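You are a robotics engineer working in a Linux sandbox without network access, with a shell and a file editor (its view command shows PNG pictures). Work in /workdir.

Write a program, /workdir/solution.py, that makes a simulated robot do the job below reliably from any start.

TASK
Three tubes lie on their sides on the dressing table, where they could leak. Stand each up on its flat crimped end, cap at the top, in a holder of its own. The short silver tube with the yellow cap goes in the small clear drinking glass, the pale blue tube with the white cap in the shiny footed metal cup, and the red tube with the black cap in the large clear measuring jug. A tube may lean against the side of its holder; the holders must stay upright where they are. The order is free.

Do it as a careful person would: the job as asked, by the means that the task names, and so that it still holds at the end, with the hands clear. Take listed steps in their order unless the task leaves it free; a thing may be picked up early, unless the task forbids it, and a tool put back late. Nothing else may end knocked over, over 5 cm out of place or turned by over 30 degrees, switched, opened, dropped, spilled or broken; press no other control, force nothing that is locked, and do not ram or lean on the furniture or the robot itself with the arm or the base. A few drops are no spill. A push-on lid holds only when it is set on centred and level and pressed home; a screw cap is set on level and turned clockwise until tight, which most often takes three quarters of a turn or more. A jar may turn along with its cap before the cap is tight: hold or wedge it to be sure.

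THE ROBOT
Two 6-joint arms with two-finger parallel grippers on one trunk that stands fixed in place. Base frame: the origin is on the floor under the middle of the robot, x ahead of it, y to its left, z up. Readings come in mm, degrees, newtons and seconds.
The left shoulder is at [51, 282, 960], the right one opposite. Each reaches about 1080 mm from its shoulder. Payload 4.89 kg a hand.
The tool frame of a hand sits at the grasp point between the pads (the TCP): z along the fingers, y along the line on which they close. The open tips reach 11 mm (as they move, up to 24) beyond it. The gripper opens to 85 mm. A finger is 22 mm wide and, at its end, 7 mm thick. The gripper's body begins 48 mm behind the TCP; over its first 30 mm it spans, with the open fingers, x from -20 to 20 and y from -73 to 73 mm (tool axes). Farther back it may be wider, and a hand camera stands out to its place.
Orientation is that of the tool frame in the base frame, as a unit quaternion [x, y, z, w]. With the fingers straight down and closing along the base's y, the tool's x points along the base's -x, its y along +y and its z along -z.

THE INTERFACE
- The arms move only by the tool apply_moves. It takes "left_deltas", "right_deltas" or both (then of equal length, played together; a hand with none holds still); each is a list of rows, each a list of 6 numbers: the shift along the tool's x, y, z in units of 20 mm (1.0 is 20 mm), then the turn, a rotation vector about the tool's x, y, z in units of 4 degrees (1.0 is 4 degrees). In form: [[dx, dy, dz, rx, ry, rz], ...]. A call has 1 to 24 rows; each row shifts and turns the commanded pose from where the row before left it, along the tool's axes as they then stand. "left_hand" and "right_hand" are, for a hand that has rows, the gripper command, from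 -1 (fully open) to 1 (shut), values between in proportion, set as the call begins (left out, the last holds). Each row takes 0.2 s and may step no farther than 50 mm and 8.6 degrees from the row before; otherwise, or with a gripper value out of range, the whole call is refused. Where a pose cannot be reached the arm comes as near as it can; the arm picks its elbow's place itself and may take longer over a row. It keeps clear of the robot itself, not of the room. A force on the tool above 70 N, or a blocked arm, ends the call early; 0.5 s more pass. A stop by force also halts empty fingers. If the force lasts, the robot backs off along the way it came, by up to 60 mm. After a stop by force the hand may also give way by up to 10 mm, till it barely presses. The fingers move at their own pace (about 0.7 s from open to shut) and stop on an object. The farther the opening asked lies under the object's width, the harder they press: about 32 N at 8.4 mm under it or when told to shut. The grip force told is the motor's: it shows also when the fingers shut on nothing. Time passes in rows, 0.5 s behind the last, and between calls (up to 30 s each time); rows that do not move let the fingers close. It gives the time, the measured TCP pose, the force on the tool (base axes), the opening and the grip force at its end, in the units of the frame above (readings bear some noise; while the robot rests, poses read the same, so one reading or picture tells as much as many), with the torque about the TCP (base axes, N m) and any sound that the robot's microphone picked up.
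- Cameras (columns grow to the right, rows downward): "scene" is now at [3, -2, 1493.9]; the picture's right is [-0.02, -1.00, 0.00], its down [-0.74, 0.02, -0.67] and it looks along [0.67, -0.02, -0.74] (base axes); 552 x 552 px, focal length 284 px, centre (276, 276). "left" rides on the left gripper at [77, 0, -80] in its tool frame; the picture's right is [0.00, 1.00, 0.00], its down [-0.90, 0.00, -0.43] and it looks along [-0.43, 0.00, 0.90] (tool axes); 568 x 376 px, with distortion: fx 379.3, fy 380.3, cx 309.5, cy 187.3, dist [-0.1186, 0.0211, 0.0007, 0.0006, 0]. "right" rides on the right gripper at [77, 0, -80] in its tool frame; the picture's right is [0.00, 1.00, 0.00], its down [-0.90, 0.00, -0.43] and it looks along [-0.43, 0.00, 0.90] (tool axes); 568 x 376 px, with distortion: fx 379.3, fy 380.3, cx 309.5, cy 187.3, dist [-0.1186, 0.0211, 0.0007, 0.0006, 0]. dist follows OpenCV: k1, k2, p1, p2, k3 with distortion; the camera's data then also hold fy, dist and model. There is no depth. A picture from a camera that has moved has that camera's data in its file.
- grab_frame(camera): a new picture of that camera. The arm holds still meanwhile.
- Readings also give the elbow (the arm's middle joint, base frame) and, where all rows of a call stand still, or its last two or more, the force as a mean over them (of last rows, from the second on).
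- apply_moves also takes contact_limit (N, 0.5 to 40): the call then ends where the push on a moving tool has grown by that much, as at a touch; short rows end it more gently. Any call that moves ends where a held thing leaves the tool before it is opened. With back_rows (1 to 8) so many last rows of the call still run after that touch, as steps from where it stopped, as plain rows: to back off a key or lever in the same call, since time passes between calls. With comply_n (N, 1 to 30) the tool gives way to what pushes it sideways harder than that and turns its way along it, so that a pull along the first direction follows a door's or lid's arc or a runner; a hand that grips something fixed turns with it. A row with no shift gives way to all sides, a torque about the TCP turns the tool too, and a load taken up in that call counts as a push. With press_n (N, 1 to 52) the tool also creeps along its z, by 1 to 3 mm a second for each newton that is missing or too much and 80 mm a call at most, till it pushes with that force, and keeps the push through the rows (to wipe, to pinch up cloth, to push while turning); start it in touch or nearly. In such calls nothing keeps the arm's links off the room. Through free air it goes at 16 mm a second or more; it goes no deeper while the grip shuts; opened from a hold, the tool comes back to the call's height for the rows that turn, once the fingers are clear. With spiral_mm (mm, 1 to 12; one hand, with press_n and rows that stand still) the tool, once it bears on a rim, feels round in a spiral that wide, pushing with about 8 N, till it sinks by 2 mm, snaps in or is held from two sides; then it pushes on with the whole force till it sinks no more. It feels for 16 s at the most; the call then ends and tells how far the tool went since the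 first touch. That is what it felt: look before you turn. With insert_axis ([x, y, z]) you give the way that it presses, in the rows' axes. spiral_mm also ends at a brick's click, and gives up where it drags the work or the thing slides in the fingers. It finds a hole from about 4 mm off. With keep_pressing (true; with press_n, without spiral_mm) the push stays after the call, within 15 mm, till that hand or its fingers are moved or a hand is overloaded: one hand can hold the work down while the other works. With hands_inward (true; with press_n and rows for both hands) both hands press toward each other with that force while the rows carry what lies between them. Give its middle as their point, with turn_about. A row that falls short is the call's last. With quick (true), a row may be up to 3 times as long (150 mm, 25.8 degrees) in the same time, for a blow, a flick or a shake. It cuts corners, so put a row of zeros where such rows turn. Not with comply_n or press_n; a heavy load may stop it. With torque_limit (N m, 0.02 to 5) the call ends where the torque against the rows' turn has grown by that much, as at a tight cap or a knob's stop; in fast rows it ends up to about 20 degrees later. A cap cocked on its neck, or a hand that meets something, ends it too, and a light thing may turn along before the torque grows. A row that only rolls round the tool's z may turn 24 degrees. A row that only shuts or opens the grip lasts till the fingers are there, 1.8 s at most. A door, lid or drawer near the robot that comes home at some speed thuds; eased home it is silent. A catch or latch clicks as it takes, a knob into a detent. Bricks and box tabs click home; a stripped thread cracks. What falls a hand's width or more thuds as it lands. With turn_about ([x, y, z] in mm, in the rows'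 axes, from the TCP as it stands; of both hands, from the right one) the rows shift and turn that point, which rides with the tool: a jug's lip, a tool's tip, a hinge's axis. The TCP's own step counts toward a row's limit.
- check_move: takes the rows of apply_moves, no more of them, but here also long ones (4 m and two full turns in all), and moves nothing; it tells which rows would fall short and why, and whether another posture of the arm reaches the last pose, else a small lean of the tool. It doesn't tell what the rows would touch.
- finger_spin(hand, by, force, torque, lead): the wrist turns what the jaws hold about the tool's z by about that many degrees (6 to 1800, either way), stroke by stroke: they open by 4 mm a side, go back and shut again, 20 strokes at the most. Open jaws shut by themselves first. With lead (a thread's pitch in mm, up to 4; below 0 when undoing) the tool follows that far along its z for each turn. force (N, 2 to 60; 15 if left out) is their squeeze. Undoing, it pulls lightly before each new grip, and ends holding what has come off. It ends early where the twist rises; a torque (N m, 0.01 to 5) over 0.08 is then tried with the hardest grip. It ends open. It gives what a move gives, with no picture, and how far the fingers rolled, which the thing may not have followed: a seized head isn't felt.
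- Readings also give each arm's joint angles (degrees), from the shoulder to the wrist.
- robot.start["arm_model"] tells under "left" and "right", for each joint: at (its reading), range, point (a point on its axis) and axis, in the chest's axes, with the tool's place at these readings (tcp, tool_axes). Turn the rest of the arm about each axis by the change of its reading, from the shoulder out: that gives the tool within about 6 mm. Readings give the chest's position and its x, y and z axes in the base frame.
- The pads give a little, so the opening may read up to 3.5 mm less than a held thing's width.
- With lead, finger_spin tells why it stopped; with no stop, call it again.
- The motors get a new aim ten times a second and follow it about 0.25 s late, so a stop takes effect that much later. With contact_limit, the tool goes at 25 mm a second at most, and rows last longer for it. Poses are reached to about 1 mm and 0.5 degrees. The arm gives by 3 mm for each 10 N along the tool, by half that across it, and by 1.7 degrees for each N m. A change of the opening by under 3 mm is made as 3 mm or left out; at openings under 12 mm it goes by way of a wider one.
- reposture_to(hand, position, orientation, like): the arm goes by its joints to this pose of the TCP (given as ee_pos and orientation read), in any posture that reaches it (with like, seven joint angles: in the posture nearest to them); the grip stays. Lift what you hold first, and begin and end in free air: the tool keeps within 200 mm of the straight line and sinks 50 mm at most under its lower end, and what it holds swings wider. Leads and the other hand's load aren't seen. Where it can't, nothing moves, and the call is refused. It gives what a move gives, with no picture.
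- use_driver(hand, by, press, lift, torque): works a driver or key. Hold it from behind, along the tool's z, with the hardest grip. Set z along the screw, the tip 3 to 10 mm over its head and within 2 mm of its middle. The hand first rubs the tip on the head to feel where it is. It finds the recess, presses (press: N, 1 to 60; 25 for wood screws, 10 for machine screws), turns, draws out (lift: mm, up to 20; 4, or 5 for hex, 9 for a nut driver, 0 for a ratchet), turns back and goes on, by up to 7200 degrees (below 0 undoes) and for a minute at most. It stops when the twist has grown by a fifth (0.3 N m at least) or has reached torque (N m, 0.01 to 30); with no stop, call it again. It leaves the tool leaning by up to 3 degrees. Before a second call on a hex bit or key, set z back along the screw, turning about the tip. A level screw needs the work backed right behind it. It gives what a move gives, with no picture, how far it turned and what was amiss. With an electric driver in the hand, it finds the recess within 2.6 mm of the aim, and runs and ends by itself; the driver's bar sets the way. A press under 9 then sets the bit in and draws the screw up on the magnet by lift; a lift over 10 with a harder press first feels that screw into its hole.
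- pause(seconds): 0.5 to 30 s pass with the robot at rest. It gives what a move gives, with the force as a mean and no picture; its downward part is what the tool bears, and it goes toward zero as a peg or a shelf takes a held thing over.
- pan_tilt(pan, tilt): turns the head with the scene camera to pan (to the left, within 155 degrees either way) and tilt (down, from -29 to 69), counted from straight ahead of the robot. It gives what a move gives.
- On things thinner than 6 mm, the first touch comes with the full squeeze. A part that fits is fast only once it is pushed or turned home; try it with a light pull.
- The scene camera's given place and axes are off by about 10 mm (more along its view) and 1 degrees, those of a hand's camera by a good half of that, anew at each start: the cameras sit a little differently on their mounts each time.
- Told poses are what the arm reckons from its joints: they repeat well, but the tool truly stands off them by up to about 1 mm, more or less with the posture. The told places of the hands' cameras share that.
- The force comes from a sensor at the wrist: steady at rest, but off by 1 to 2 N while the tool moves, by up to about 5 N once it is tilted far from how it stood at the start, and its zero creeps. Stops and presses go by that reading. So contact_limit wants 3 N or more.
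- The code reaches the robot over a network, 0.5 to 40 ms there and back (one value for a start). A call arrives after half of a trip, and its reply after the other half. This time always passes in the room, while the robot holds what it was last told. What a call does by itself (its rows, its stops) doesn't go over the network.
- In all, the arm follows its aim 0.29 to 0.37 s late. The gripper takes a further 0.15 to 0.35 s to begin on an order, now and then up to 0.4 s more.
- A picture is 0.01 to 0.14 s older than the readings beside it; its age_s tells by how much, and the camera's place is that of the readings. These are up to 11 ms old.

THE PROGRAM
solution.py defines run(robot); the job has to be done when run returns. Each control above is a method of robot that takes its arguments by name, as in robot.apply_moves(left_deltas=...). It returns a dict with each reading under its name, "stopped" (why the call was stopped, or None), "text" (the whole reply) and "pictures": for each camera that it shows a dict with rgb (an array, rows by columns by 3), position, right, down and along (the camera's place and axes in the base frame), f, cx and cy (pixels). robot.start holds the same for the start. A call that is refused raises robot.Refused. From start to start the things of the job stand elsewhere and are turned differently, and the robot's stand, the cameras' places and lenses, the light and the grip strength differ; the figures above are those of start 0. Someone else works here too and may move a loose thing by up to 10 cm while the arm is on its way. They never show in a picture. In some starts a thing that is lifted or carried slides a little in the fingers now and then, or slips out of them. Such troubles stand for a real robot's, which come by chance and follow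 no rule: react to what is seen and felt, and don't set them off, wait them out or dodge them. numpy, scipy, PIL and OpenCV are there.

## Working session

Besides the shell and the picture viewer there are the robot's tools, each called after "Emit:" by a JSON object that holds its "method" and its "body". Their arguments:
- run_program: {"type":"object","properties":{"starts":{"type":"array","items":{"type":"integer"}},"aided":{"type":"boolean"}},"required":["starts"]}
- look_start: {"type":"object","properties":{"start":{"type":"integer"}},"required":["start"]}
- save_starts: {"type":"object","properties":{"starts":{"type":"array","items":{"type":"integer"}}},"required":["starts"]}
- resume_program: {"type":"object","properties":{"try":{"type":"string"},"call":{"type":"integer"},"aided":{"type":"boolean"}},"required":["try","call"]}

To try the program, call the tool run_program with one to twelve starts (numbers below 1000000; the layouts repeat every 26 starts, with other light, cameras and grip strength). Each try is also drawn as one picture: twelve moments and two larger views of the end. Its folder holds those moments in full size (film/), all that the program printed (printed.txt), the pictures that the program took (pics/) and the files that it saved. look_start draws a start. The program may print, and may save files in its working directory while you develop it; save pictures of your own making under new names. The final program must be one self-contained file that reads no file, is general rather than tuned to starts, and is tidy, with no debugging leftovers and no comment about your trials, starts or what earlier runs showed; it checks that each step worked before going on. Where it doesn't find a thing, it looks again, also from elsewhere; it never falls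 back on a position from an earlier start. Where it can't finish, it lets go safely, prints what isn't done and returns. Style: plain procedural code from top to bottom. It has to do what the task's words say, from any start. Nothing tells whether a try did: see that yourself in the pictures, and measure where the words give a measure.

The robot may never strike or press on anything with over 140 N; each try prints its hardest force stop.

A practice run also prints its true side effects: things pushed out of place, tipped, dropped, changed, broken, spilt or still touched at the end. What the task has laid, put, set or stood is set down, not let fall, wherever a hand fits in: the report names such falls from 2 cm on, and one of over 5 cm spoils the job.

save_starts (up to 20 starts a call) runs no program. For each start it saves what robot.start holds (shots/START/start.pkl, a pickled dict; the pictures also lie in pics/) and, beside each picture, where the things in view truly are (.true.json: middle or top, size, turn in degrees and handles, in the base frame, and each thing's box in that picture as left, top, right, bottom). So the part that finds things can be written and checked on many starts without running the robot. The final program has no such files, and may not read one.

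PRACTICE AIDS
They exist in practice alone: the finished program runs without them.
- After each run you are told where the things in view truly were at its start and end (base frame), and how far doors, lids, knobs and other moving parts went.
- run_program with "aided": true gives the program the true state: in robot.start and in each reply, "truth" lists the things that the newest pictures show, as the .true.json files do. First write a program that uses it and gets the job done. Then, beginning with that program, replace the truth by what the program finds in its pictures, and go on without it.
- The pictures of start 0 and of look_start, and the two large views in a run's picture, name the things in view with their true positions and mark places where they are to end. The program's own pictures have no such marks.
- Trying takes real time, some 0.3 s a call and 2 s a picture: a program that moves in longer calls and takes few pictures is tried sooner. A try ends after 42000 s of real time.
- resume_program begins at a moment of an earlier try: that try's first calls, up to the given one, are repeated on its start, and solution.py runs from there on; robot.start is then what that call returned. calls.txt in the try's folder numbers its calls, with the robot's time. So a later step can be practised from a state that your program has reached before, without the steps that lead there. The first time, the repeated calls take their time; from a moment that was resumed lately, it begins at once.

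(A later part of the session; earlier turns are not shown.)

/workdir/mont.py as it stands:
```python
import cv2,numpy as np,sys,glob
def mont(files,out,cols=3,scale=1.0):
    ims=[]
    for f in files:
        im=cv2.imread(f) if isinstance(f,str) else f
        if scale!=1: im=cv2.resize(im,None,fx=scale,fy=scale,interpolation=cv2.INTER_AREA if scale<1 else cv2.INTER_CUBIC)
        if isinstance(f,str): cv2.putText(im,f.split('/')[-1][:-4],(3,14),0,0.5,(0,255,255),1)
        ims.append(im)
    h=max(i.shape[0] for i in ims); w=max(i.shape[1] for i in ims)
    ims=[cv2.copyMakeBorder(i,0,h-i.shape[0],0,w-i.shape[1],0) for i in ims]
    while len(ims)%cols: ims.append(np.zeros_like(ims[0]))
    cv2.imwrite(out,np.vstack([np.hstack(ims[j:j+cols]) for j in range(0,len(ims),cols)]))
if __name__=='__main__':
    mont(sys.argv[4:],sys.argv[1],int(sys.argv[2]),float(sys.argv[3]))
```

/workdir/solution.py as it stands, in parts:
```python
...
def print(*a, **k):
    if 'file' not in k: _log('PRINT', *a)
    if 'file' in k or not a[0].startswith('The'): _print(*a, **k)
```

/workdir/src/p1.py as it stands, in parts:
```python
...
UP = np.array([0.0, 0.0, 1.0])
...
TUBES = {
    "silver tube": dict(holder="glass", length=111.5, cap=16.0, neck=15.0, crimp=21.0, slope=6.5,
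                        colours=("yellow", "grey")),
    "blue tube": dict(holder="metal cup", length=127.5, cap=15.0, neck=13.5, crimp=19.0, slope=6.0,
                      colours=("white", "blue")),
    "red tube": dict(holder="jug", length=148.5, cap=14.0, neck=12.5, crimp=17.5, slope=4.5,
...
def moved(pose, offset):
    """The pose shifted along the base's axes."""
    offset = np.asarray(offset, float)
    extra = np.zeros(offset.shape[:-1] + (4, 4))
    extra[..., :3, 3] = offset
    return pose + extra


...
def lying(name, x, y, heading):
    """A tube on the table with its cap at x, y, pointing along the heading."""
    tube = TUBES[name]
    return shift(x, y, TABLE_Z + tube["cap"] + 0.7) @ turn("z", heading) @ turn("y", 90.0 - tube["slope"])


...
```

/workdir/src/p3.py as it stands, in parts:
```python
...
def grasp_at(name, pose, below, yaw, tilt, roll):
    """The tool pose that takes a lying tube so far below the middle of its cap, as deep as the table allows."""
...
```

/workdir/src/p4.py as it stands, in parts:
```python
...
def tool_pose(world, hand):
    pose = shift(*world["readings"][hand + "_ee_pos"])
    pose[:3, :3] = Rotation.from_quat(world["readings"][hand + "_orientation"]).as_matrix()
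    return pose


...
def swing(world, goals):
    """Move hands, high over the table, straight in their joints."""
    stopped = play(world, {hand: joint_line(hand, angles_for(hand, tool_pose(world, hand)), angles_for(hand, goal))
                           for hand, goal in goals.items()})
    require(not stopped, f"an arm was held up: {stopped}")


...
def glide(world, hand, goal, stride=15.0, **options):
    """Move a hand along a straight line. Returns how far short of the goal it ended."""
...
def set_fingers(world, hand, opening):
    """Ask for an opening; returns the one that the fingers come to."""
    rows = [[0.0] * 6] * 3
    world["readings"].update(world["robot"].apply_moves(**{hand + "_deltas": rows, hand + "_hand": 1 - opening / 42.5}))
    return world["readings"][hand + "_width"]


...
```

```bash
cd /workdir; grep -v '^ *[0-9.]*     ' runs/008_start1/log.txt | cut -c1-200
```

```text
  21.2 stock 600.0 28.0 gla:h 0.82/0.91 met:h 0.95/0.90 jug:h 0.78/0.98 sil:l 0.69/0.98 sil:s 0.27/0.00 blu:l 0.65/0.98 blu:s 0.22/0.00 red:l 0.76/0.85 red:s 0.24/0.00  
  21.2 PLAN ('blue tube', 'left', [3.0, 0.0, -30.0, 0.0], 9, None)
  39.3 confirm o01 blue tube e0.71 c0.87 d[0.0, 1.0, -0.6, 0.3, 0.0, -0.0]
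  43.6 confirm o02 blue tube e0.80 c0.87 d[0.0, 0.4, 0.2, -0.2, 0.0, -0.0]
  48.8 shut left 29.6 36.8 [0.9, 2.1, 2.3]
  50.6 hold o03 blue tube e0.87 c0.84 d[2.4, 0.4, -1.0, 0.0, 1.6, 2.3] w 29.6
  58.1 confirm o04 metal cup e0.92 c0.89 d[1.4, -0.1, 0.0, 0.0, 0.0, 0.0]
  61.2 hold o05 blue tube e0.86 c0.11 d[1.0, -0.1, 1.0, 0.1, 2.1, 6.7] w 29.6
  61.2 PRINT Looking again: the blue tube can't be made out in the fingers.
  86.8 stock 600.0 32.0 gla:h 0.83/0.91 met:h 0.95/0.90 jug:h 0.79/0.98 sil:l 0.70/0.97 sil:s 0.26/0.00 red:l 0.74/0.78 red:s 0.26/0.00  
  86.8 hold o06 blue tube e0.93 c0.86 d[-6.4, -0.9, -2.7, 0.2, 1.0, 8.0] w 29.6
  97.2 confirm o07 metal cup e0.96 c0.82 d[-0.6, 1.6, 0.0, 0.0, 0.0, 0.0]
 100.4 hold o08 blue tube e0.88 c0.05 d[2.7, -0.1, 0.1, -0.2, -0.1, -0.4] w 29.6
 100.4 PRINT Looking again: the blue tube can't be made out in the fingers.
 126.3 stock 600.0 32.0 gla:h 0.78/0.90 met:h 0.95/0.93 jug:h 0.76/0.98 sil:l 0.69/0.96 sil:s 0.27/0.00 red:l 0.70/0.77 red:s 0.26/0.00  
 126.3 hold o09 blue tube e0.90 c0.82 d[0.2, 0.6, 1.3, -0.0, -2.0, -8.4] w 29.6
 136.5 confirm o10 metal cup e0.95 c0.80 d[-1.4, 1.8, 0.0, 0.0, 0.0, 0.0]
 139.7 hold o11 blue tube e0.89 c0.00 d[-0.2, 0.3, -1.3, 0.2, 1.1, 5.3] w 29.6
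 139.7 PRINT Looking again: the blue tube can't be made out in the fingers.
 165.2 stock 598.0 32.0 gla:h 0.81/0.91 met:h 0.81/0.92 jug:h 0.79/0.98 sil:l 0.66/0.96 sil:s 0.26/0.00 red:l 0.65/0.77 red:s 0.26/0.00  
 187.7 stop stopped in row 5 (left hand): the force on the tool changed by as much as was asked; the c [[1.3, 1.9, 2.7]]
 187.7 lower 5.1
 222.6 stock 600.0 30.0 gla:h 0.85/0.91 met:h 0.94/0.90 jug:h 0.80/0.98 sil:l 0.69/0.98 sil:s 0.28/0.00 blu:l 0.65/0.97 blu:s 0.23/0.00 red:l 0.75/0.84 red:s 0.25/0.00  
 222.6 PLAN ('blue tube', 'left', [3.0, 0.0, -42.0, 0.0], 10, None)
 241.2 confirm o12 blue tube e0.87 c0.88 d[0.0, 1.3, -2.4, -0.1, -0.0, -0.0]
 245.6 confirm o13 blue tube e0.86 c0.88 d[0.0, 0.4, -0.0, 0.1, -0.0, -0.0]
 250.7 shut left 30.0 36.9 [1.0, 2.3, 2.7]
 252.8 hold o14 blue tube e0.77 c0.84 d[0.6, 1.7, -0.3, -1.1, 1.4, -2.9] w 30.0
 260.4 confirm o15 metal cup e0.92 c0.89 d[-0.6, 0.8, 0.0, 0.0, 0.0, 0.0]
 263.6 hold o16 blue tube e0.96 c0.48 d[1.0, -0.1, 0.8, -0.2, -0.5, 2.3] w 30.0
 273.6 lower 9.0
 273.6 confirm o17 metal cup e0.71 c0.52 d[-0.7, 2.0, 0.0, 0.0, 0.0, 0.0]
 305.4 stock 600.0 30.0 gla:h 0.82/0.91 met:h 0.81/0.72 jug:h 0.78/0.98 sil:l 0.68/0.98 sil:s 0.26/0.00 blu:l 0.20/0.24 blu:s 0.79/0.66 red:l 0.75/0.80 red:s 0.26/0.00  
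 305.4 PLAN ('silver tube', 'left', [3.0, 0.0, -42.0, 10.0], 18, None)
 322.5 confirm o18 silver tube e0.76 c0.89 d[0.0, 0.7, -0.6, -0.6, 0.0, -0.0]
 326.8 confirm o19 silver tube e0.74 c0.89 d[0.0, 0.1, -0.1, -0.2, 0.0, -0.0]
 332.0 shut left 31.5 36.5 [0.0, 1.5, 2.2]
 334.0 hold o20 silver tube e0.71 c0.81 d[0.0, 0.6, -1.3, -0.7, 4.5, -7.6] w 31.5
 341.0 confirm o21 glass e0.68 c0.88 d[4.7, 3.8, 0.0, 0.0, 0.0, 0.0]
 343.8 hold o22 silver tube e0.85 c0.89 d[0.2, 0.0, 2.4, 1.8, -4.8, 2.8] w 31.5
 353.8 lower 9.3
 353.8 confirm o23 glass e0.67 c0.30 d[-0.9, 0.9, 0.0, 0.0, 0.0, 0.0]
 353.8 PRINT Looking again: the glass is no longer where it was.
 383.3 stock 602.0 30.0 gla:h 0.80/0.95 met:h 0.73/0.73 jug:h 0.72/0.98 blu:l 0.15/0.31 blu:s 0.79/0.66 red:l 0.70/0.72 red:s 0.25/0.00  
 383.3 hold o24 silver tube e0.98 c0.89 d[0.1, -0.4, 2.0, 0.5, -1.4, 1.7] w 31.5
 397.3 confirm o25 glass e0.76 c0.73 d[0.7, -1.2, 0.0, 0.0, 0.0, 0.0]
 400.1 hold o26 silver tube e0.84 c0.89 d[0.3, 1.0, -0.2, 0.3, -0.1, -0.7] w 31.5
 412.4 stop stopped in row 8 (left hand): the force on the tool changed by as much as was asked; the c [[0.7, 1.6, 2.4]]
 412.4 lower 4.0
 412.4 confirm o27 glass e0.72 c0.33 d[-0.1, -4.4, 0.0, 0.0, 0.0, 0.0]
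 412.4 PRINT Looking again: the glass is no longer where it was.
 442.1 stock 600.0 32.0 gla:h 0.85/0.94 met:h 0.75/0.73 jug:h 0.77/0.98 blu:l 0.15/0.33 blu:s 0.75/0.64 red:l 0.70/0.75 red:s 0.26/0.00  
 442.1 hold o28 silver tube e0.98 c0.89 d[-0.4, -0.1, 1.4, 0.7, -1.1, 1.0] w 31.5
 456.6 confirm o29 glass e0.77 c0.75 d[2.3, 0.4, 0.0, 0.0, 0.0, 0.0]
 459.4 hold o30 silver tube e0.81 c0.89 d[-0.2, 0.6, -0.2, 0.4, -0.3, 0.5] w 31.5
 471.1 stop stopped in row 6 (left hand): the force on the tool changed by as much as was asked; the c [[0.7, 1.1, 2.2]]
 471.1 lower 5.4
 471.1 confirm o31 glass e0.70 c0.33 d[3.9, -1.9, 0.0, 0.0, 0.0, 0.0]
 471.1 PRINT Looking again: the glass is no longer where it was.
 500.6 stock 600.0 30.0 gla:h 0.85/0.92 met:h 0.75/0.70 jug:h 0.77/0.98 blu:l 0.54/0.00 blu:s 0.77/0.64 red:l 0.72/0.74 red:s 0.26/0.00  
 519.9 lower 8.1
 553.3 stock 600.0 30.0 gla:h 0.85/0.94 met:h 0.81/0.72 jug:h 0.80/0.98 sil:l 0.72/0.98 sil:s 0.26/0.00 blu:l 0.60/0.00 blu:s 0.78/0.65 red:l 0.74/0.81 red:s 0.26/0.00  
 553.3 PLAN ('silver tube', 'left', [3.0, 0.0, -42.0, 10.0], 10, None)
 570.8 confirm o32 silver tube e0.77 c0.89 d[0.0, 0.6, -2.2, 0.3, 0.0, 0.0]
 575.2 confirm o33 silver tube e0.74 c0.89 d[0.0, -0.3, 0.3, -0.0, -0.0, 0.0]
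 579.9 shut left 31.9 36.7 [0.1, 0.9, -0.1]
 581.8 PRINT Looking again: the silver tube slipped out of the fingers.
 611.6 stock 600.0 30.0 gla:h 0.88/0.95 met:h 0.81/0.73 jug:h 0.78/0.98 sil:l 0.71/0.97 sil:s 0.27/0.00 blu:l 0.57/0.00 blu:s 0.80/0.64 red:l 0.75/0.81 red:s 0.25/0.00  
 611.6 PLAN ('silver tube', 'left', [3.0, 0.0, -42.0, 10.0], 10, None)
 628.4 confirm o34 silver tube e0.76 c0.89 d[0.0, 0.9, -0.3, 0.2, 0.0, 0.0]
 632.8 confirm o35 silver tube e0.75 c0.89 d[0.0, 0.7, 0.5, 0.1, 0.0, -0.0]
 637.5 shut left 32.3 37.1 [-0.2, 1.3, 0.2]
 639.3 hold o36 silver tube e0.73 c0.89 d[3.9, 2.2, -1.6, -2.9, 8.0, -2.8] w 32.3
 644.3 confirm o37 glass e0.80 c0.80 d[1.8, -0.4, 0.0, 0.0, 0.0, 0.0]
 647.7 hold o38 silver tube e0.87 c0.89 d[-1.4, -0.0, 2.4, 0.5, -6.8, 8.5] w 32.3
 660.2 stop stopped in row 9 (left hand): the force on the tool changed by as much as was asked; the c [[0.2, 0.5, 2.2]]
 660.2 lower 1.4
 660.2 confirm o39 glass e0.67 c0.50 d[0.3, -0.8, 0.0, 0.0, 0.0, 0.0]
 694.7 stock 600.0 28.0 gla:h 0.79/0.66 met:h 0.80/0.72 jug:h 0.77/0.98 sil:l 0.26/0.37 sil:s 0.81/0.84 blu:l 0.57/0.00 blu:s 0.77/0.64 red:l 0.76/0.82 red:s 0.26/0.00  
 694.7 PLAN ('red tube', 'right', [33.0, 0.0, 20.0, 0.0], 64, '[660.0, -92.0, 834.7] h-120 t86')
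 715.5 confirm o40 red tube e0.85 c0.78 d[0.0, 2.0, 0.6, 0.2, 0.0, 0.0]
 719.6 confirm o41 red tube e0.86 c0.74 d[0.0, 0.9, 0.5, -0.3, -0.0, -0.0]
 724.8 shut right 21.3 36.2 [1.1, -0.6, 0.8]
 726.1 PRINT Looking again: the red tube slipped out of the fingers.
 757.7 stock 600.0 30.0 gla:h 0.80/0.63 met:h 0.81/0.73 jug:h 0.79/0.98 sil:l 0.24/0.36 sil:s 0.80/0.84 blu:l 0.49/0.02 blu:s 0.77/0.66 red:l 0.74/0.82 red:s 0.26/0.00  
 757.7 PLAN ('red tube', 'left', [18.0, 0.0, 20.0, 0.0], 67, '[700.0, -10.0, 834.7] h-120 t86')
 777.5 confirm o42 red tube e0.78 c0.82 d[-0.0, 1.8, 0.0, -1.1, -0.0, -0.0]
 781.8 confirm o43 red tube e0.75 c0.69 d[0.0, 0.1, -0.9, 0.4, -0.0, 0.0]
 786.8 shut left 27.7 37.3 [-0.7, -0.3, -1.3]
 788.5 PRINT Looking again: the red tube slipped out of the fingers.
 817.9 stock 602.0 30.0 gla:h 0.79/0.63 met:h 0.80/0.72 jug:h 0.79/0.98 sil:l 0.27/0.32 sil:s 0.81/0.84 blu:l 0.57/0.00 blu:s 0.81/0.65 red:l 0.72/0.79 red:s 0.26/0.00  
 817.9 PLAN ('red tube', 'left', [33.0, 0.0, 20.0, 0.0], 63, '[702.0, -10.0, 834.7] h-120 t86')
 837.5 confirm o44 red tube e0.78 c0.82 d[0.0, 0.8, 3.6, 0.3, 0.0, -0.0]
 841.8 confirm o45 red tube e0.76 c0.78 d[0.0, 0.4, 1.0, 0.6, 0.0, 0.0]
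 846.8 shut left 20.9 36.9 [-0.5, -0.5, -1.0]
 848.4 PRINT Looking again: the fingers didn't close on the red tube as they should.
 878.3 stock 600.0 28.0 gla:h 0.77/0.67 met:h 0.80/0.72 jug:h 0.75/0.98 sil:l 0.23/0.37 sil:s 0.79/0.84 blu:l 0.26/0.16 blu:s 0.81/0.65 red:l 0.74/0.78 red:s 0.25/0.00  
 878.3 PLAN ('red tube', 'left', [48.0, 180.0, -32.0, 0.0], 75, '[700.0, -12.0, 834.7] h-120 t86')
 898.3 confirm o46 red tube e0.76 c0.89 d[0.0, 0.2, 0.6, -0.3, -0.0, -0.0]
 902.4 confirm o47 red tube e0.72 c0.87 d[0.0, -0.4, 0.7, 0.9, 0.0, -0.0]
 907.6 shut left 22.0 36.6 [-0.4, -0.8, -1.4]
 925.2 stop stopped in row 10 (left hand): the force on the tool changed by as much as was asked; the  [[-1.2, -0.4, 0.6]]
 925.2 lower -0.2
 958.9 stock 600.0 30.0 gla:h 0.76/0.68 met:h 0.83/0.73 jug:h 0.75/0.98 sil:l 0.24/0.37 sil:s 0.78/0.83 blu:l 0.13/0.24 blu:s 0.78/0.65 red:l 0.94/0.94 red:s 0.25/0.00  
 958.9 PRINT The silver tube stands in the glass.
 958.9 PRINT The blue tube stands in the metal cup.
 958.9 PRINT Not done: the red tube isn't seen standing in the jug.
```

```bash
cd /workdir; R=runs/008_start1; python3 mont.py v/a.png 4 0.7 $R/o0{1,2,3,4,5,6}.jpg $R/o{16,17,20,21,22,23,36,39,41,47}.jpg; grep '^ *[0-9.]*     ' $R/log.txt | sed 's/met .*jug[^|]*//' | cut -c1-190
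```

```text
  21.2     gla [829.5, -144.5, 820.0] h0 t0 | | sil [756.6, 257.0, 838.0] h113 t84 | blu [665.4, 406.9, 836.1] h134 t84 | red [690.7, 164.0, 836.5] h102 t84
  86.8     gla [828.6, -144.6, 820.0] h0 t0 | | sil [755.0, 256.5, 838.2] h113 t85 | red [688.9, 162.3, 836.4] h102 t84
 126.3     gla [829.3, -145.9, 820.0] h0 t0 | | sil [755.3, 256.0, 840.8] h113 t84 | red [689.4, 161.5, 837.3] h102 t85
 165.2     gla [828.6, -145.5, 820.0] h0 t0 | | sil [752.1, 256.2, 838.1] h113 t85 | red [686.7, 160.9, 834.0] h102 t85
 222.6     gla [829.4, -144.7, 820.0] h0 t0 | | sil [756.5, 257.1, 836.7] h113 t84 | blu [653.0, 553.1, 835.4] h-179 t85 | red [690.8, 163.8, 834.0] h102 t85
 305.4     gla [829.3, -144.5, 820.0] h0 t0 | | sil [756.5, 256.5, 838.6] h113 t84 | blu [662.8, 225.4, 961.6] h58 t10 | red [690.7, 163.6, 836.1] h102 t85
 383.3     gla [811.6, -152.5, 820.0] h0 t0 | | blu [663.8, 225.7, 963.4] h53 t9 | red [691.2, 163.7, 837.8] h102 t85
 442.1     gla [805.7, -155.6, 820.0] h0 t0 | | blu [663.1, 226.4, 963.3] h52 t9 | red [690.4, 163.8, 835.3] h101 t86
 500.6     gla [799.6, -154.8, 820.0] h0 t0 | | blu [662.6, 225.7, 962.9] h56 t9 | red [689.9, 163.1, 835.8] h102 t85
 553.3     gla [800.4, -156.2, 820.0] h0 t0 | | sil [660.5, 397.4, 836.5] h-121 t83 | blu [662.1, 225.3, 960.2] h62 t9 | red [690.0, 163.5, 834.0] h102 t85
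 611.6     gla [799.7, -155.0, 820.0] h0 t0 | | sil [658.3, 386.2, 837.0] h-134 t83 | blu [663.0, 226.0, 960.5] h58 t9 | red [690.5, 164.3, 834.5] h101 t85
 694.7     gla [799.3, -154.5, 820.0] h0 t0 | | sil [796.6, -176.7, 936.5] h-98 t12 | blu [662.4, 225.8, 960.4] h57 t9 | red [690.1, 163.7, 834.4] h102 t85
 757.7     gla [800.1, -154.8, 820.0] h0 t0 | | sil [797.3, -176.4, 934.1] h-96 t12 | blu [663.2, 226.3, 959.9] h59 t9 | red [692.5, 163.9, 834.0] h101 t85
 817.9     gla [800.6, -156.0, 820.0] h0 t0 | | sil [797.6, -178.0, 936.7] h-98 t12 | blu [662.9, 225.8, 962.5] h56 t9 | red [696.6, 170.0, 834.0] h97 t86
 878.3     gla [800.0, -153.9, 820.0] h0 t0 | | sil [796.9, -176.7, 937.7] h-98 t11 | blu [662.7, 225.6, 960.7] h60 t9 | red [695.6, 170.5, 834.2] h97 t86
 958.9     gla [799.8, -153.4, 820.0] h0 t0 | | sil [796.4, -176.9, 937.2] h-95 t12 | blu [662.3, 226.4, 962.6] h56 t9 | red [703.2, -11.2, 835.6] h-119 t85
```

View /workdir/v/a.png

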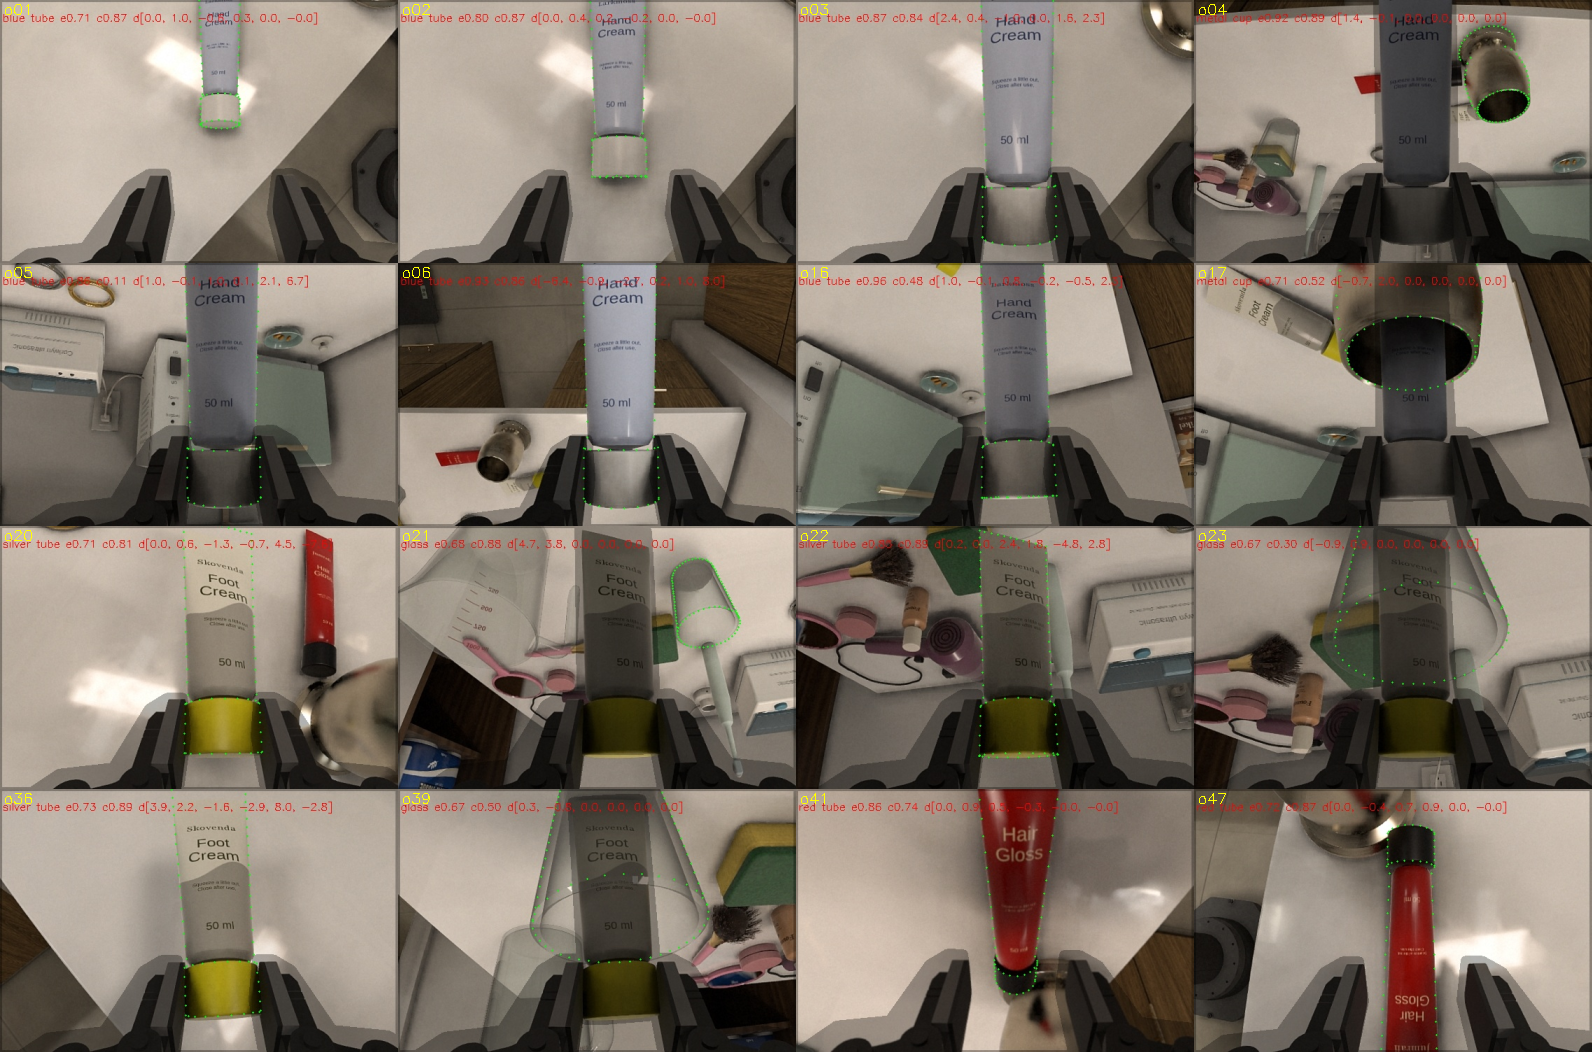

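```bash
cd /workdir; cat > exp4.py <<'E'

def run(robot):
    W=dict(robot=robot,readings=dict(robot.start),held=None,failed=[])
    P={'silver tube':(755,256,113),'blue tube':(664,406,134),'red tube':(689,164,102)}
    f=open('log.txt','w'); h='left'
    def L(*a): print(*a,W['readings']['left_width'],W['readings']['left_grip_force'],W['readings']['left_force'],W['readings']['left_moment'],file=f,flush=True)
    for n,extra in (('silver tube',0),('blue tube',1),('red tube',2)):
        T=grasp_at(n,lying(n,*P[n]),33.0,0.0,0.0,0.0)
        swing(W,{h:moved(T,150*UP)}); set_fingers(W,h,48.0)
        glide(W,h,moved(T,20*UP),30); glide(W,h,T,4.0,contact_limit=5.0); L(n,'at',tool_pose(W,h)[:3,3]-T[:3,3])
        o=2*TUBES[n]['neck']+7; k=-1
        while k<extra:
            set_fingers(W,h,o); L('  ask',o)
            if W['readings']['left_grip_force']>3: k+=1
            o-=3.2
        glide(W,h,moved(T,30*UP),10); L('  up'); robot.grab_frame(camera='left')
        glide(W,h,T,5.0); L('  down'); set_fingers(W,h,48.0); glide(W,h,moved(T,150*UP),30)
E
cat src/p1.py src/p2.py src/p3.py src/p4.py exp4.py > solution.py
```

```text
(no output)
```

Emit:
{"method": "run_program", "body": {"starts": [1], "aided": true}}

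```text
start 1: the program ran to its end; ended at 71 s after 42 calls; force stops 0; side effects: none; picture: runs/009_start1/film.png
truly, at the start (base frame, mm): foot cream tube middle [777.0, 206.0, 830.0], turned 22.0 degrees; rinse cup top [828.0, -145.0, 826.0], turned -4.0 degrees; hand cream tube middle [707.0, 361.0, 829.0], turned 44.0 degrees; tumbler top [653.0, 205.0, 834.0], turned 82.0 degrees; hair gloss tube middle [704.0, 91.0, 829.0], turned -169.0 degrees; jug top [714.0, -356.0, 824.0], turned 41.0 degrees; hand cream cap middle [664.0, 406.0, 836.0], turned 44.0 degrees; toothbrush tumbler middle [653.0, 205.0, 871.0], turned 82.0 degrees; measuring jug middle [725.0, -346.0, 892.0], turned 41.0 degrees; foot cream cap middle [755.0, 256.0, 837.0], turned 22.0 degrees; hair gloss cap middle [689.0, 164.0, 835.0], turned -169.0 degrees; rinsing glass middle [828.0, -145.0, 868.0], turned -4.0 degrees
truly, at the end (base frame, mm): foot cream tube middle [818.0, 213.0, 830.0], turned 10.0 degrees; rinse cup top [828.0, -145.0, 826.0], turned -4.0 degrees; hand cream tube middle [707.0, 360.0, 829.0], turned 44.0 degrees; tumbler top [653.0, 205.0, 834.0], turned 82.0 degrees; hair gloss tube middle [704.0, 91.0, 829.0], turned -169.0 degrees; jug top [714.0, -356.0, 824.0], turned 41.0 degrees; hair gloss cap middle [689.0, 164.0, 835.0], turned -169.0 degrees; toothbrush tumbler middle [653.0, 205.0, 871.0], turned 82.0 degrees; foot cream cap middle [809.0, 267.0, 837.0], turned 10.0 degrees; silver bangle middle [930.0, 45.0, 824.0], turned 0.0 degrees; gold bangle middle [960.0, 115.0, 824.0], turned 0.0 degrees; hand cream cap middle [664.0, 406.0, 836.0], turned 44.0 degrees; rinsing glass middle [828.0, -145.0, 868.0], turned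 -4.0 degrees; measuring jug middle [725.0, -346.0, 892.0], turned 41.0 degrees; electric toothbrush middle [1000.0, -120.0, 935.0], turned 0.0 degrees; sponge middle [940.0, -210.0, 836.0]
truly, parts that move: towel warmer switch turns from -10 (shut) to 10 (open) degrees: -10 at the start, -10 to -10 on the way, -10 at the end; top left table drawer slides from 0 (shut) to 380 (open) mm: 0 at the start, 0 to 0 on the way, 0 at the end; towel warmer door turns from 0 (shut) to 80 (open) degrees: -0 at the start, -0 to -0 on the way, -0 at the end; middle left table drawer slides from 0 (shut) to 380 (open) mm: -0 at the start, -0 to -0 on the way, -0 at the end
```

```bash
cd /workdir; cat runs/009_start1/log.txt
```

```text
silver tube at [0.58875807 0.48139461 0.40196082] 48.3 0.1 [0.5, 0.2, 0.2] [-0.02, 0.07, 0.0]
  ask 37.0 37.2 0.1 [0.8, 0.1, 0.2] [-0.02, 0.11, 0.0]
  ask 33.8 34.6 0.1 [0.7, 0.2, 0.0] [-0.03, 0.1, 0.0]
  ask 30.599999999999998 31.5 2.6 [0.7, 0.1, 0.5] [-0.06, 0.08, -0.01]
  ask 27.4 30.4 8.7 [0.6, 0.0, 0.5] [-0.03, 0.06, 0.0]
  up 28.1 0.1 [0.6, 0.1, -0.6] [-0.01, 0.09, -0.01]
  down 30.0 0.1 [-1.7, -0.1, 5.1] [0.04, -0.02, 0.03]
blue tube at [0.10185235 0.10817299 0.23109207] 48.3 0.1 [0.3, 0.2, 0.3] [-0.03, 0.04, 0.01]
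  ask 34.0 34.6 0.2 [0.3, 0.2, 0.1] [-0.02, 0.04, 0.01]
  ask 30.8 30.4 0.1 [0.5, 0.5, 0.1] [-0.06, 0.07, 0.0]
  ask 27.6 28.9 2.5 [0.3, 0.2, 0.4] [-0.04, 0.04, 0.01]
  ask 24.400000000000002 27.4 7.6 [0.9, 0.3, 0.5] [-0.04, 0.08, 0.02]
  ask 21.200000000000003 25.8 17.2 [-0.1, -0.1, 2.8] [-0.06, 0.03, 0.0]
  up 25.8 16.8 [0.5, 0.3, -1.0] [-0.04, 0.07, -0.01]
  down 25.8 16.5 [0.1, 0.5, 1.3] [-0.08, 0.04, 0.01]
red tube at [-0.13993536  0.07936584 -0.22153844] 47.9 0.1 [-0.2, 0.3, 0.4] [-0.04, -0.01, 0.01]
  ask 32.0 31.9 0.1 [0.0, 0.2, 0.5] [-0.03, 0.0, 0.0]
  ask 28.8 28.9 0.1 [-0.1, 0.1, 0.4] [-0.02, -0.01, 0.01]
  ask 25.6 28.9 1.9 [-0.1, 0.5, 0.4] [-0.07, -0.01, 0.01]
  ask 22.400000000000002 24.7 6.5 [-0.1, 0.4, 0.7] [-0.07, -0.01, 0.01]
  ask 19.200000000000003 23.9 14.0 [-0.3, 0.1, 0.6] [-0.03, -0.02, 0.01]
  ask 16.000000000000004 23.6 20.8 [-0.2, 0.4, 0.7] [-0.05, -0.02, 0.0]
  up 23.6 20.6 [0.2, 0.0, -1.4] [0.03, 0.03, -0.02]
  down 23.6 20.8 [0.4, 0.0, -0.3] [0.03, 0.09, 0.0]
```

```bash
cd /workdir; python3 - <<'E'
s=open('exp4.py').read()
s=s.replace("(('silver tube',0),('blue tube',1),('red tube',2))","(('silver tube',21),('blue tube',24),('red tube',27))")
s=s.replace("o=2*TUBES[n]['neck']+7; k=-1\n        while k<extra:","o=2*TUBES[n]['neck']-5\n        while W['readings']['left_grip_force']<extra and o>3:")
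s=s.replace("            if W['readings']['left_grip_force']>3: k+=1\n","").replace("; robot.grab_frame(camera='left')","")
open('exp4.py','w').write(s)
E
cat src/p1.py src/p2.py src/p3.py src/p4.py exp4.py > solution.py
```

```text
(no output)
```

Emit:
{"method": "run_program", "body": {"starts": [27,53], "aided": true}}

```text
start 27: the program ran to its end; ended at 59 s after 31 calls; force stops 0; side effects: none; picture: runs/010_start27/film.png
truly, at the start (base frame, mm): foot cream tube middle [777.0, 206.0, 830.0], turned 22.0 degrees; rinse cup top [828.0, -145.0, 826.0], turned -4.0 degrees; hand cream tube middle [707.0, 361.0, 829.0], turned 44.0 degrees; hair gloss tube middle [704.0, 91.0, 829.0], turned -169.0 degrees; jug top [714.0, -356.0, 824.0], turned 41.0 degrees; toothbrush tumbler middle [653.0, 205.0, 871.0], turned 82.0 degrees; hand cream cap middle [664.0, 406.0, 836.0], turned 44.0 degrees; measuring jug middle [725.0, -346.0, 892.0], turned 41.0 degrees; hair gloss cap middle [689.0, 164.0, 835.0], turned -169.0 degrees; foot cream cap middle [755.0, 256.0, 837.0], turned 22.0 degrees; rinsing glass middle [828.0, -145.0, 868.0], turned -4.0 degrees; sponge middle [940.0, -210.0, 836.0]; electric toothbrush middle [1000.0, -120.0, 935.0], turned 0.0 degrees; makeup brush middle [930.0, -370.0, 836.0], turned 90.0 degrees
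truly, at the end (base frame, mm): foot cream tube middle [777.0, 206.0, 830.0], turned 22.0 degrees; rinse cup top [828.0, -145.0, 826.0], turned -4.0 degrees; hand cream tube middle [709.0, 360.0, 829.0], turned 44.0 degrees; hair gloss tube middle [705.0, 92.0, 829.0], turned -169.0 degrees; jug top [714.0, -356.0, 824.0], turned 41.0 degrees; hair gloss cap middle [690.0, 165.0, 835.0], turned -169.0 degrees; toothbrush tumbler middle [653.0, 205.0, 871.0], turned 82.0 degrees; foot cream cap middle [755.0, 256.0, 837.0], turned 22.0 degrees; measuring jug middle [725.0, -346.0, 892.0], turned 41.0 degrees; silver bangle middle [930.0, 45.0, 824.0], turned 0.0 degrees; rinsing glass middle [828.0, -145.0, 868.0], turned -4.0 degrees; gold bangle middle [960.0, 115.0, 824.0], turned 0.0 degrees; hand cream cap middle [666.0, 406.0, 836.0], turned 44.0 degrees; electric toothbrush middle [1000.0, -120.0, 935.0], turned 0.0 degrees; sponge middle [940.0, -210.0, 836.0]; makeup brush middle [930.0, -370.0, 836.0], turned 90.0 degrees
truly, parts that move: top left table drawer slides from 0 (shut) to 380 (open) mm: 0 at the start, 0 to 0 on the way, 0 at the end

start 53: the program ran to its end; ended at 56 s after 29 calls; force stops 0; side effects: none; picture: runs/010_start53/film.png
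truly, at the start (base frame, mm): foot cream tube middle [777.0, 206.0, 830.0], turned 22.0 degrees; rinse cup top [828.0, -145.0, 826.0], turned -4.0 degrees; hand cream tube middle [707.0, 361.0, 829.0], turned 44.0 degrees; hair gloss tube middle [704.0, 91.0, 829.0], turned -169.0 degrees; jug top [714.0, -356.0, 824.0], turned 41.0 degrees; measuring jug middle [725.0, -346.0, 892.0], turned 41.0 degrees; toothbrush tumbler middle [653.0, 205.0, 871.0], turned 82.0 degrees; hand cream cap middle [664.0, 406.0, 836.0], turned 44.0 degrees; hair gloss cap middle [689.0, 164.0, 835.0], turned -169.0 degrees; rinsing glass middle [828.0, -145.0, 868.0], turned -4.0 degrees; foot cream cap middle [755.0, 256.0, 837.0], turned 22.0 degrees
truly, at the end (base frame, mm): foot cream tube middle [777.0, 206.0, 830.0], turned 23.0 degrees; rinse cup top [828.0, -145.0, 826.0], turned -4.0 degrees; hand cream tube middle [707.0, 361.0, 829.0], turned 43.0 degrees; hair gloss tube middle [704.0, 92.0, 829.0], turned -169.0 degrees; jug top [714.0, -356.0, 824.0], turned 41.0 degrees; hair gloss cap middle [690.0, 164.0, 835.0], turned -169.0 degrees; toothbrush tumbler middle [653.0, 205.0, 871.0], turned 82.0 degrees; foot cream cap middle [755.0, 256.0, 837.0], turned 23.0 degrees; silver bangle middle [930.0, 45.0, 824.0], turned 0.0 degrees; gold bangle middle [960.0, 115.0, 824.0], turned 0.0 degrees; hand cream cap middle [665.0, 407.0, 836.0], turned 43.0 degrees; measuring jug middle [725.0, -346.0, 892.0], turned 41.0 degrees; rinsing glass middle [828.0, -145.0, 868.0], turned -4.0 degrees; electric toothbrush middle [1000.0, -120.0, 935.0], turned 0.0 degrees; sponge middle [940.0, -210.0, 836.0]
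truly, parts that move: towel warmer switch turns from -10 (shut) to 10 (open) degrees: -10 at the start, -10 to -10 on the way, -10 at the end; top left table drawer slides from 0 (shut) to 380 (open) mm: 0 at the start, 0 to 0 on the way, 0 at the end
```

```bash
cd /workdir; cut -d'[' -f1 runs/010_start27/log.txt | paste -sd' ' | sed 's/000000[0-9]*//g;s/99999[0-9]*//g'; cut -d'[' -f1 runs/010_start53/log.txt | paste -sd' ' | sed 's/000000[0-9]*//g;s/99999[0-9]*//g'; ls -l --time-style=full-iso runs/010*/log.txt
```

```text
silver tube at    ask 25.0 30.1 16.2    ask 21.8 29.0 25.7    up 29.0 25.9    down 29.0 26.1  blue tube at    ask 22.0 26.9 14.7    ask 18.8 25.9 25.2    up 25.9 25.6    down 25.9 25.1  red tube at    ask 20.0 24.5 15.1    ask 16.8 23.4 24.4    ask 13.6 23.1 38.7    up 23.1 38.6    down 23.1 38.5 
silver tube at    ask 25.0 29.7 23.0    up 29.7 22.7    down 29.7 23.3  blue tube at    ask 22.0 26.4 21.9    ask 18.8 25.5 36.6    up 25.5 36.6    down 25.5 36.5  red tube at    ask 20.0 24.0 18.2    ask 16.8 23.1 35.5    up 23.1 35.4    down 23.1 35.7 
-rw-r--r-- 1 agent agent 1027 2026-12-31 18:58:21.022519397 +0000 runs/010_start27/log.txt
-rw-r--r-- 1 agent agent  904 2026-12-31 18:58:16.062576486 +0000 runs/010_start53/log.txt
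```

```bash
cd /workdir; cat > exp4.py <<'E'

def run(robot):
    W=dict(robot=robot,readings=dict(robot.start),held=None,failed=[])
    P={'silver tube':(755,256,113),'blue tube':(664,406,134),'red tube':(689,164,102)}
    f=open('log.txt','w'); h='left'
    def L(*a): print(*a,W['readings']['left_width'],W['readings']['left_grip_force'],end=' ; ',file=f,flush=True)
    for n,tilt,force in (('silver tube',0.0,0),('blue tube',-25.0,0),('red tube',20.0,18)):
        T=grasp_at(n,lying(n,*P[n]),33.0,0.0,tilt,0.0)
        swing(W,{h:moved(T,150*UP)}); set_fingers(W,h,48.0)
        glide(W,h,moved(T,20*UP),30); glide(W,h,T,4.0,contact_limit=5.0); L('\n',n)
        o=2*TUBES[n]['neck']-2
        while W['readings']['left_grip_force']<force and o>3:
            set_fingers(W,h,o); L('ask %.1f'%o); o-=3.2
        if not force: set_fingers(W,h,0.0); L('shut')
        robot.grab_frame(camera='left')
        glide(W,h,moved(T,60*UP),15); L('up'); robot.grab_frame(camera='left')
        glide(W,h,moved(T,4*UP),5.0,contact_limit=4); L('down'); set_fingers(W,h,48.0); glide(W,h,moved(T,150*UP),30)
E
cat src/p1.py src/p2.py src/p3.py src/p4.py exp4.py > solution.py
```

```text
(no output)
```

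Emit:
{"method": "run_program", "body": {"starts": [1], "aided": true}}

```text
start 1: the program ran to its end; ended at 59 s after 35 calls; force stops 0; side effects: hand cream broken; picture: runs/011_start1/film.png
truly, at the start (base frame, mm): foot cream tube middle [777.0, 206.0, 830.0], turned 22.0 degrees; rinse cup top [828.0, -145.0, 826.0], turned -4.0 degrees; hand cream tube middle [707.0, 361.0, 829.0], turned 44.0 degrees; tumbler top [653.0, 205.0, 834.0], turned 82.0 degrees; hair gloss tube middle [704.0, 91.0, 829.0], turned -169.0 degrees; jug top [714.0, -356.0, 824.0], turned 41.0 degrees; hand cream cap middle [664.0, 406.0, 836.0], turned 44.0 degrees; toothbrush tumbler middle [653.0, 205.0, 871.0], turned 82.0 degrees; measuring jug middle [725.0, -346.0, 892.0], turned 41.0 degrees; foot cream cap middle [755.0, 256.0, 837.0], turned 22.0 degrees; hair gloss cap middle [689.0, 164.0, 835.0], turned -169.0 degrees; rinsing glass middle [828.0, -145.0, 868.0], turned -4.0 degrees
truly, at the end (base frame, mm): foot cream tube middle [780.0, 206.0, 830.0], turned 23.0 degrees; rinse cup top [828.0, -145.0, 826.0], turned -4.0 degrees; hand cream tube middle [706.0, 360.0, 829.0], turned 44.0 degrees; tumbler top [653.0, 205.0, 834.0], turned 82.0 degrees; hair gloss tube middle [706.0, 92.0, 829.0], turned -169.0 degrees; jug top [714.0, -356.0, 824.0], turned 41.0 degrees; hair gloss cap middle [693.0, 165.0, 835.0], turned -169.0 degrees; toothbrush tumbler middle [653.0, 205.0, 871.0], turned 82.0 degrees; foot cream cap middle [759.0, 257.0, 837.0], turned 23.0 degrees; silver bangle middle [930.0, 45.0, 824.0], turned 0.0 degrees; gold bangle middle [960.0, 115.0, 824.0], turned 0.0 degrees; hand cream cap middle [662.0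, 404.0, 836.0], turned 44.0 degrees; rinsing glass middle [828.0, -145.0, 868.0], turned -4.0 degrees; measuring jug middle [725.0, -346.0, 892.0], turned 41.0 degrees; electric toothbrush middle [1000.0, -120.0, 935.0], turned 0.0 degrees; towel warmer switch middle [1055.0, 278.0, 891.0], turned to -10.0 degrees (shut -10.0, open 10.0)
truly, parts that move: towel warmer switch turns from -10 (shut) to 10 (open) degrees: -10 at the start, -10 to -10 on the way, -10 at the end; top left table drawer slides from 0 (shut) to 380 (open) mm: 0 at the start, 0 to 0 on the way, 0 at the end; towel warmer door turns from 0 (shut) to 80 (open) degrees: -0 at the start, -0 to -0 on the way, -0 at the end; middle left table drawer slides from 0 (shut) to 380 (open) mm: -0 at the start, -0 to -0 on the way, -0 at the end
```

```bash
cd /workdir; cat runs/011_start1/log.txt; python3 mont.py v/a.png 6 0.47 $(ls runs/011_start1/pics/*left.png | tail -6)
```

```text
 silver tube 48.3 0.1 ; shut 27.0 36.7 ; up 27.0 36.7 ; down 27.0 36.7 ; 
 blue tube 47.9 0.1 ; shut 22.8 36.7 ; up 22.8 36.2 ; down 22.8 36.6 ; 
 red tube 47.5 0.1 ; ask 23.0 25.1 6.0 ; ask 19.8 23.9 13.6 ; ask 16.6 23.6 19.4 ; up 23.6 19.6 ; down 23.6 19.5 ; 
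```

View /workdir/v/a.png

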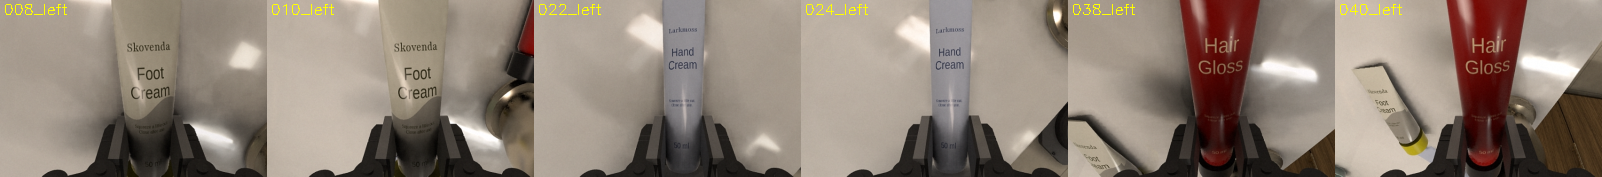

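```bash
cd /workdir; awk '{print}' runs/008_start1/calls.txt | grep -n '' | sed -n '1,3p' | cut -c1-300; grep -E ' (57[5-9]|58[0-2]|72[3-7]|78[5-9]|84[6-8])\.' runs/008_start1/calls.txt | cut -c1-330; ls runs/008_start1/film | head -20
```

```text
1:1 1.9 s apply_moves
2:2 1.9 s grab_frame
3:3 1.9 s grab_frame
307 575.2 s apply_moves
308 575.2 s grab_frame
309 578.3 s apply_moves
310 579.9 s apply_moves
311 581.8 s apply_moves
383 724.8 s apply_moves
384 726.1 s apply_moves
412 785.2 s apply_moves
413 786.8 s apply_moves
414 788.5 s apply_moves
442 846.8 s apply_moves
443 848.4 s apply_moves
00_0s.png
01_47s.png
02_73s.png
03_113s.png
04_144s.png
05_213s.png
06_278s.png
07_400s.png
08_514s.png
09_720s.png
10_842s.png
11_959s.png
```

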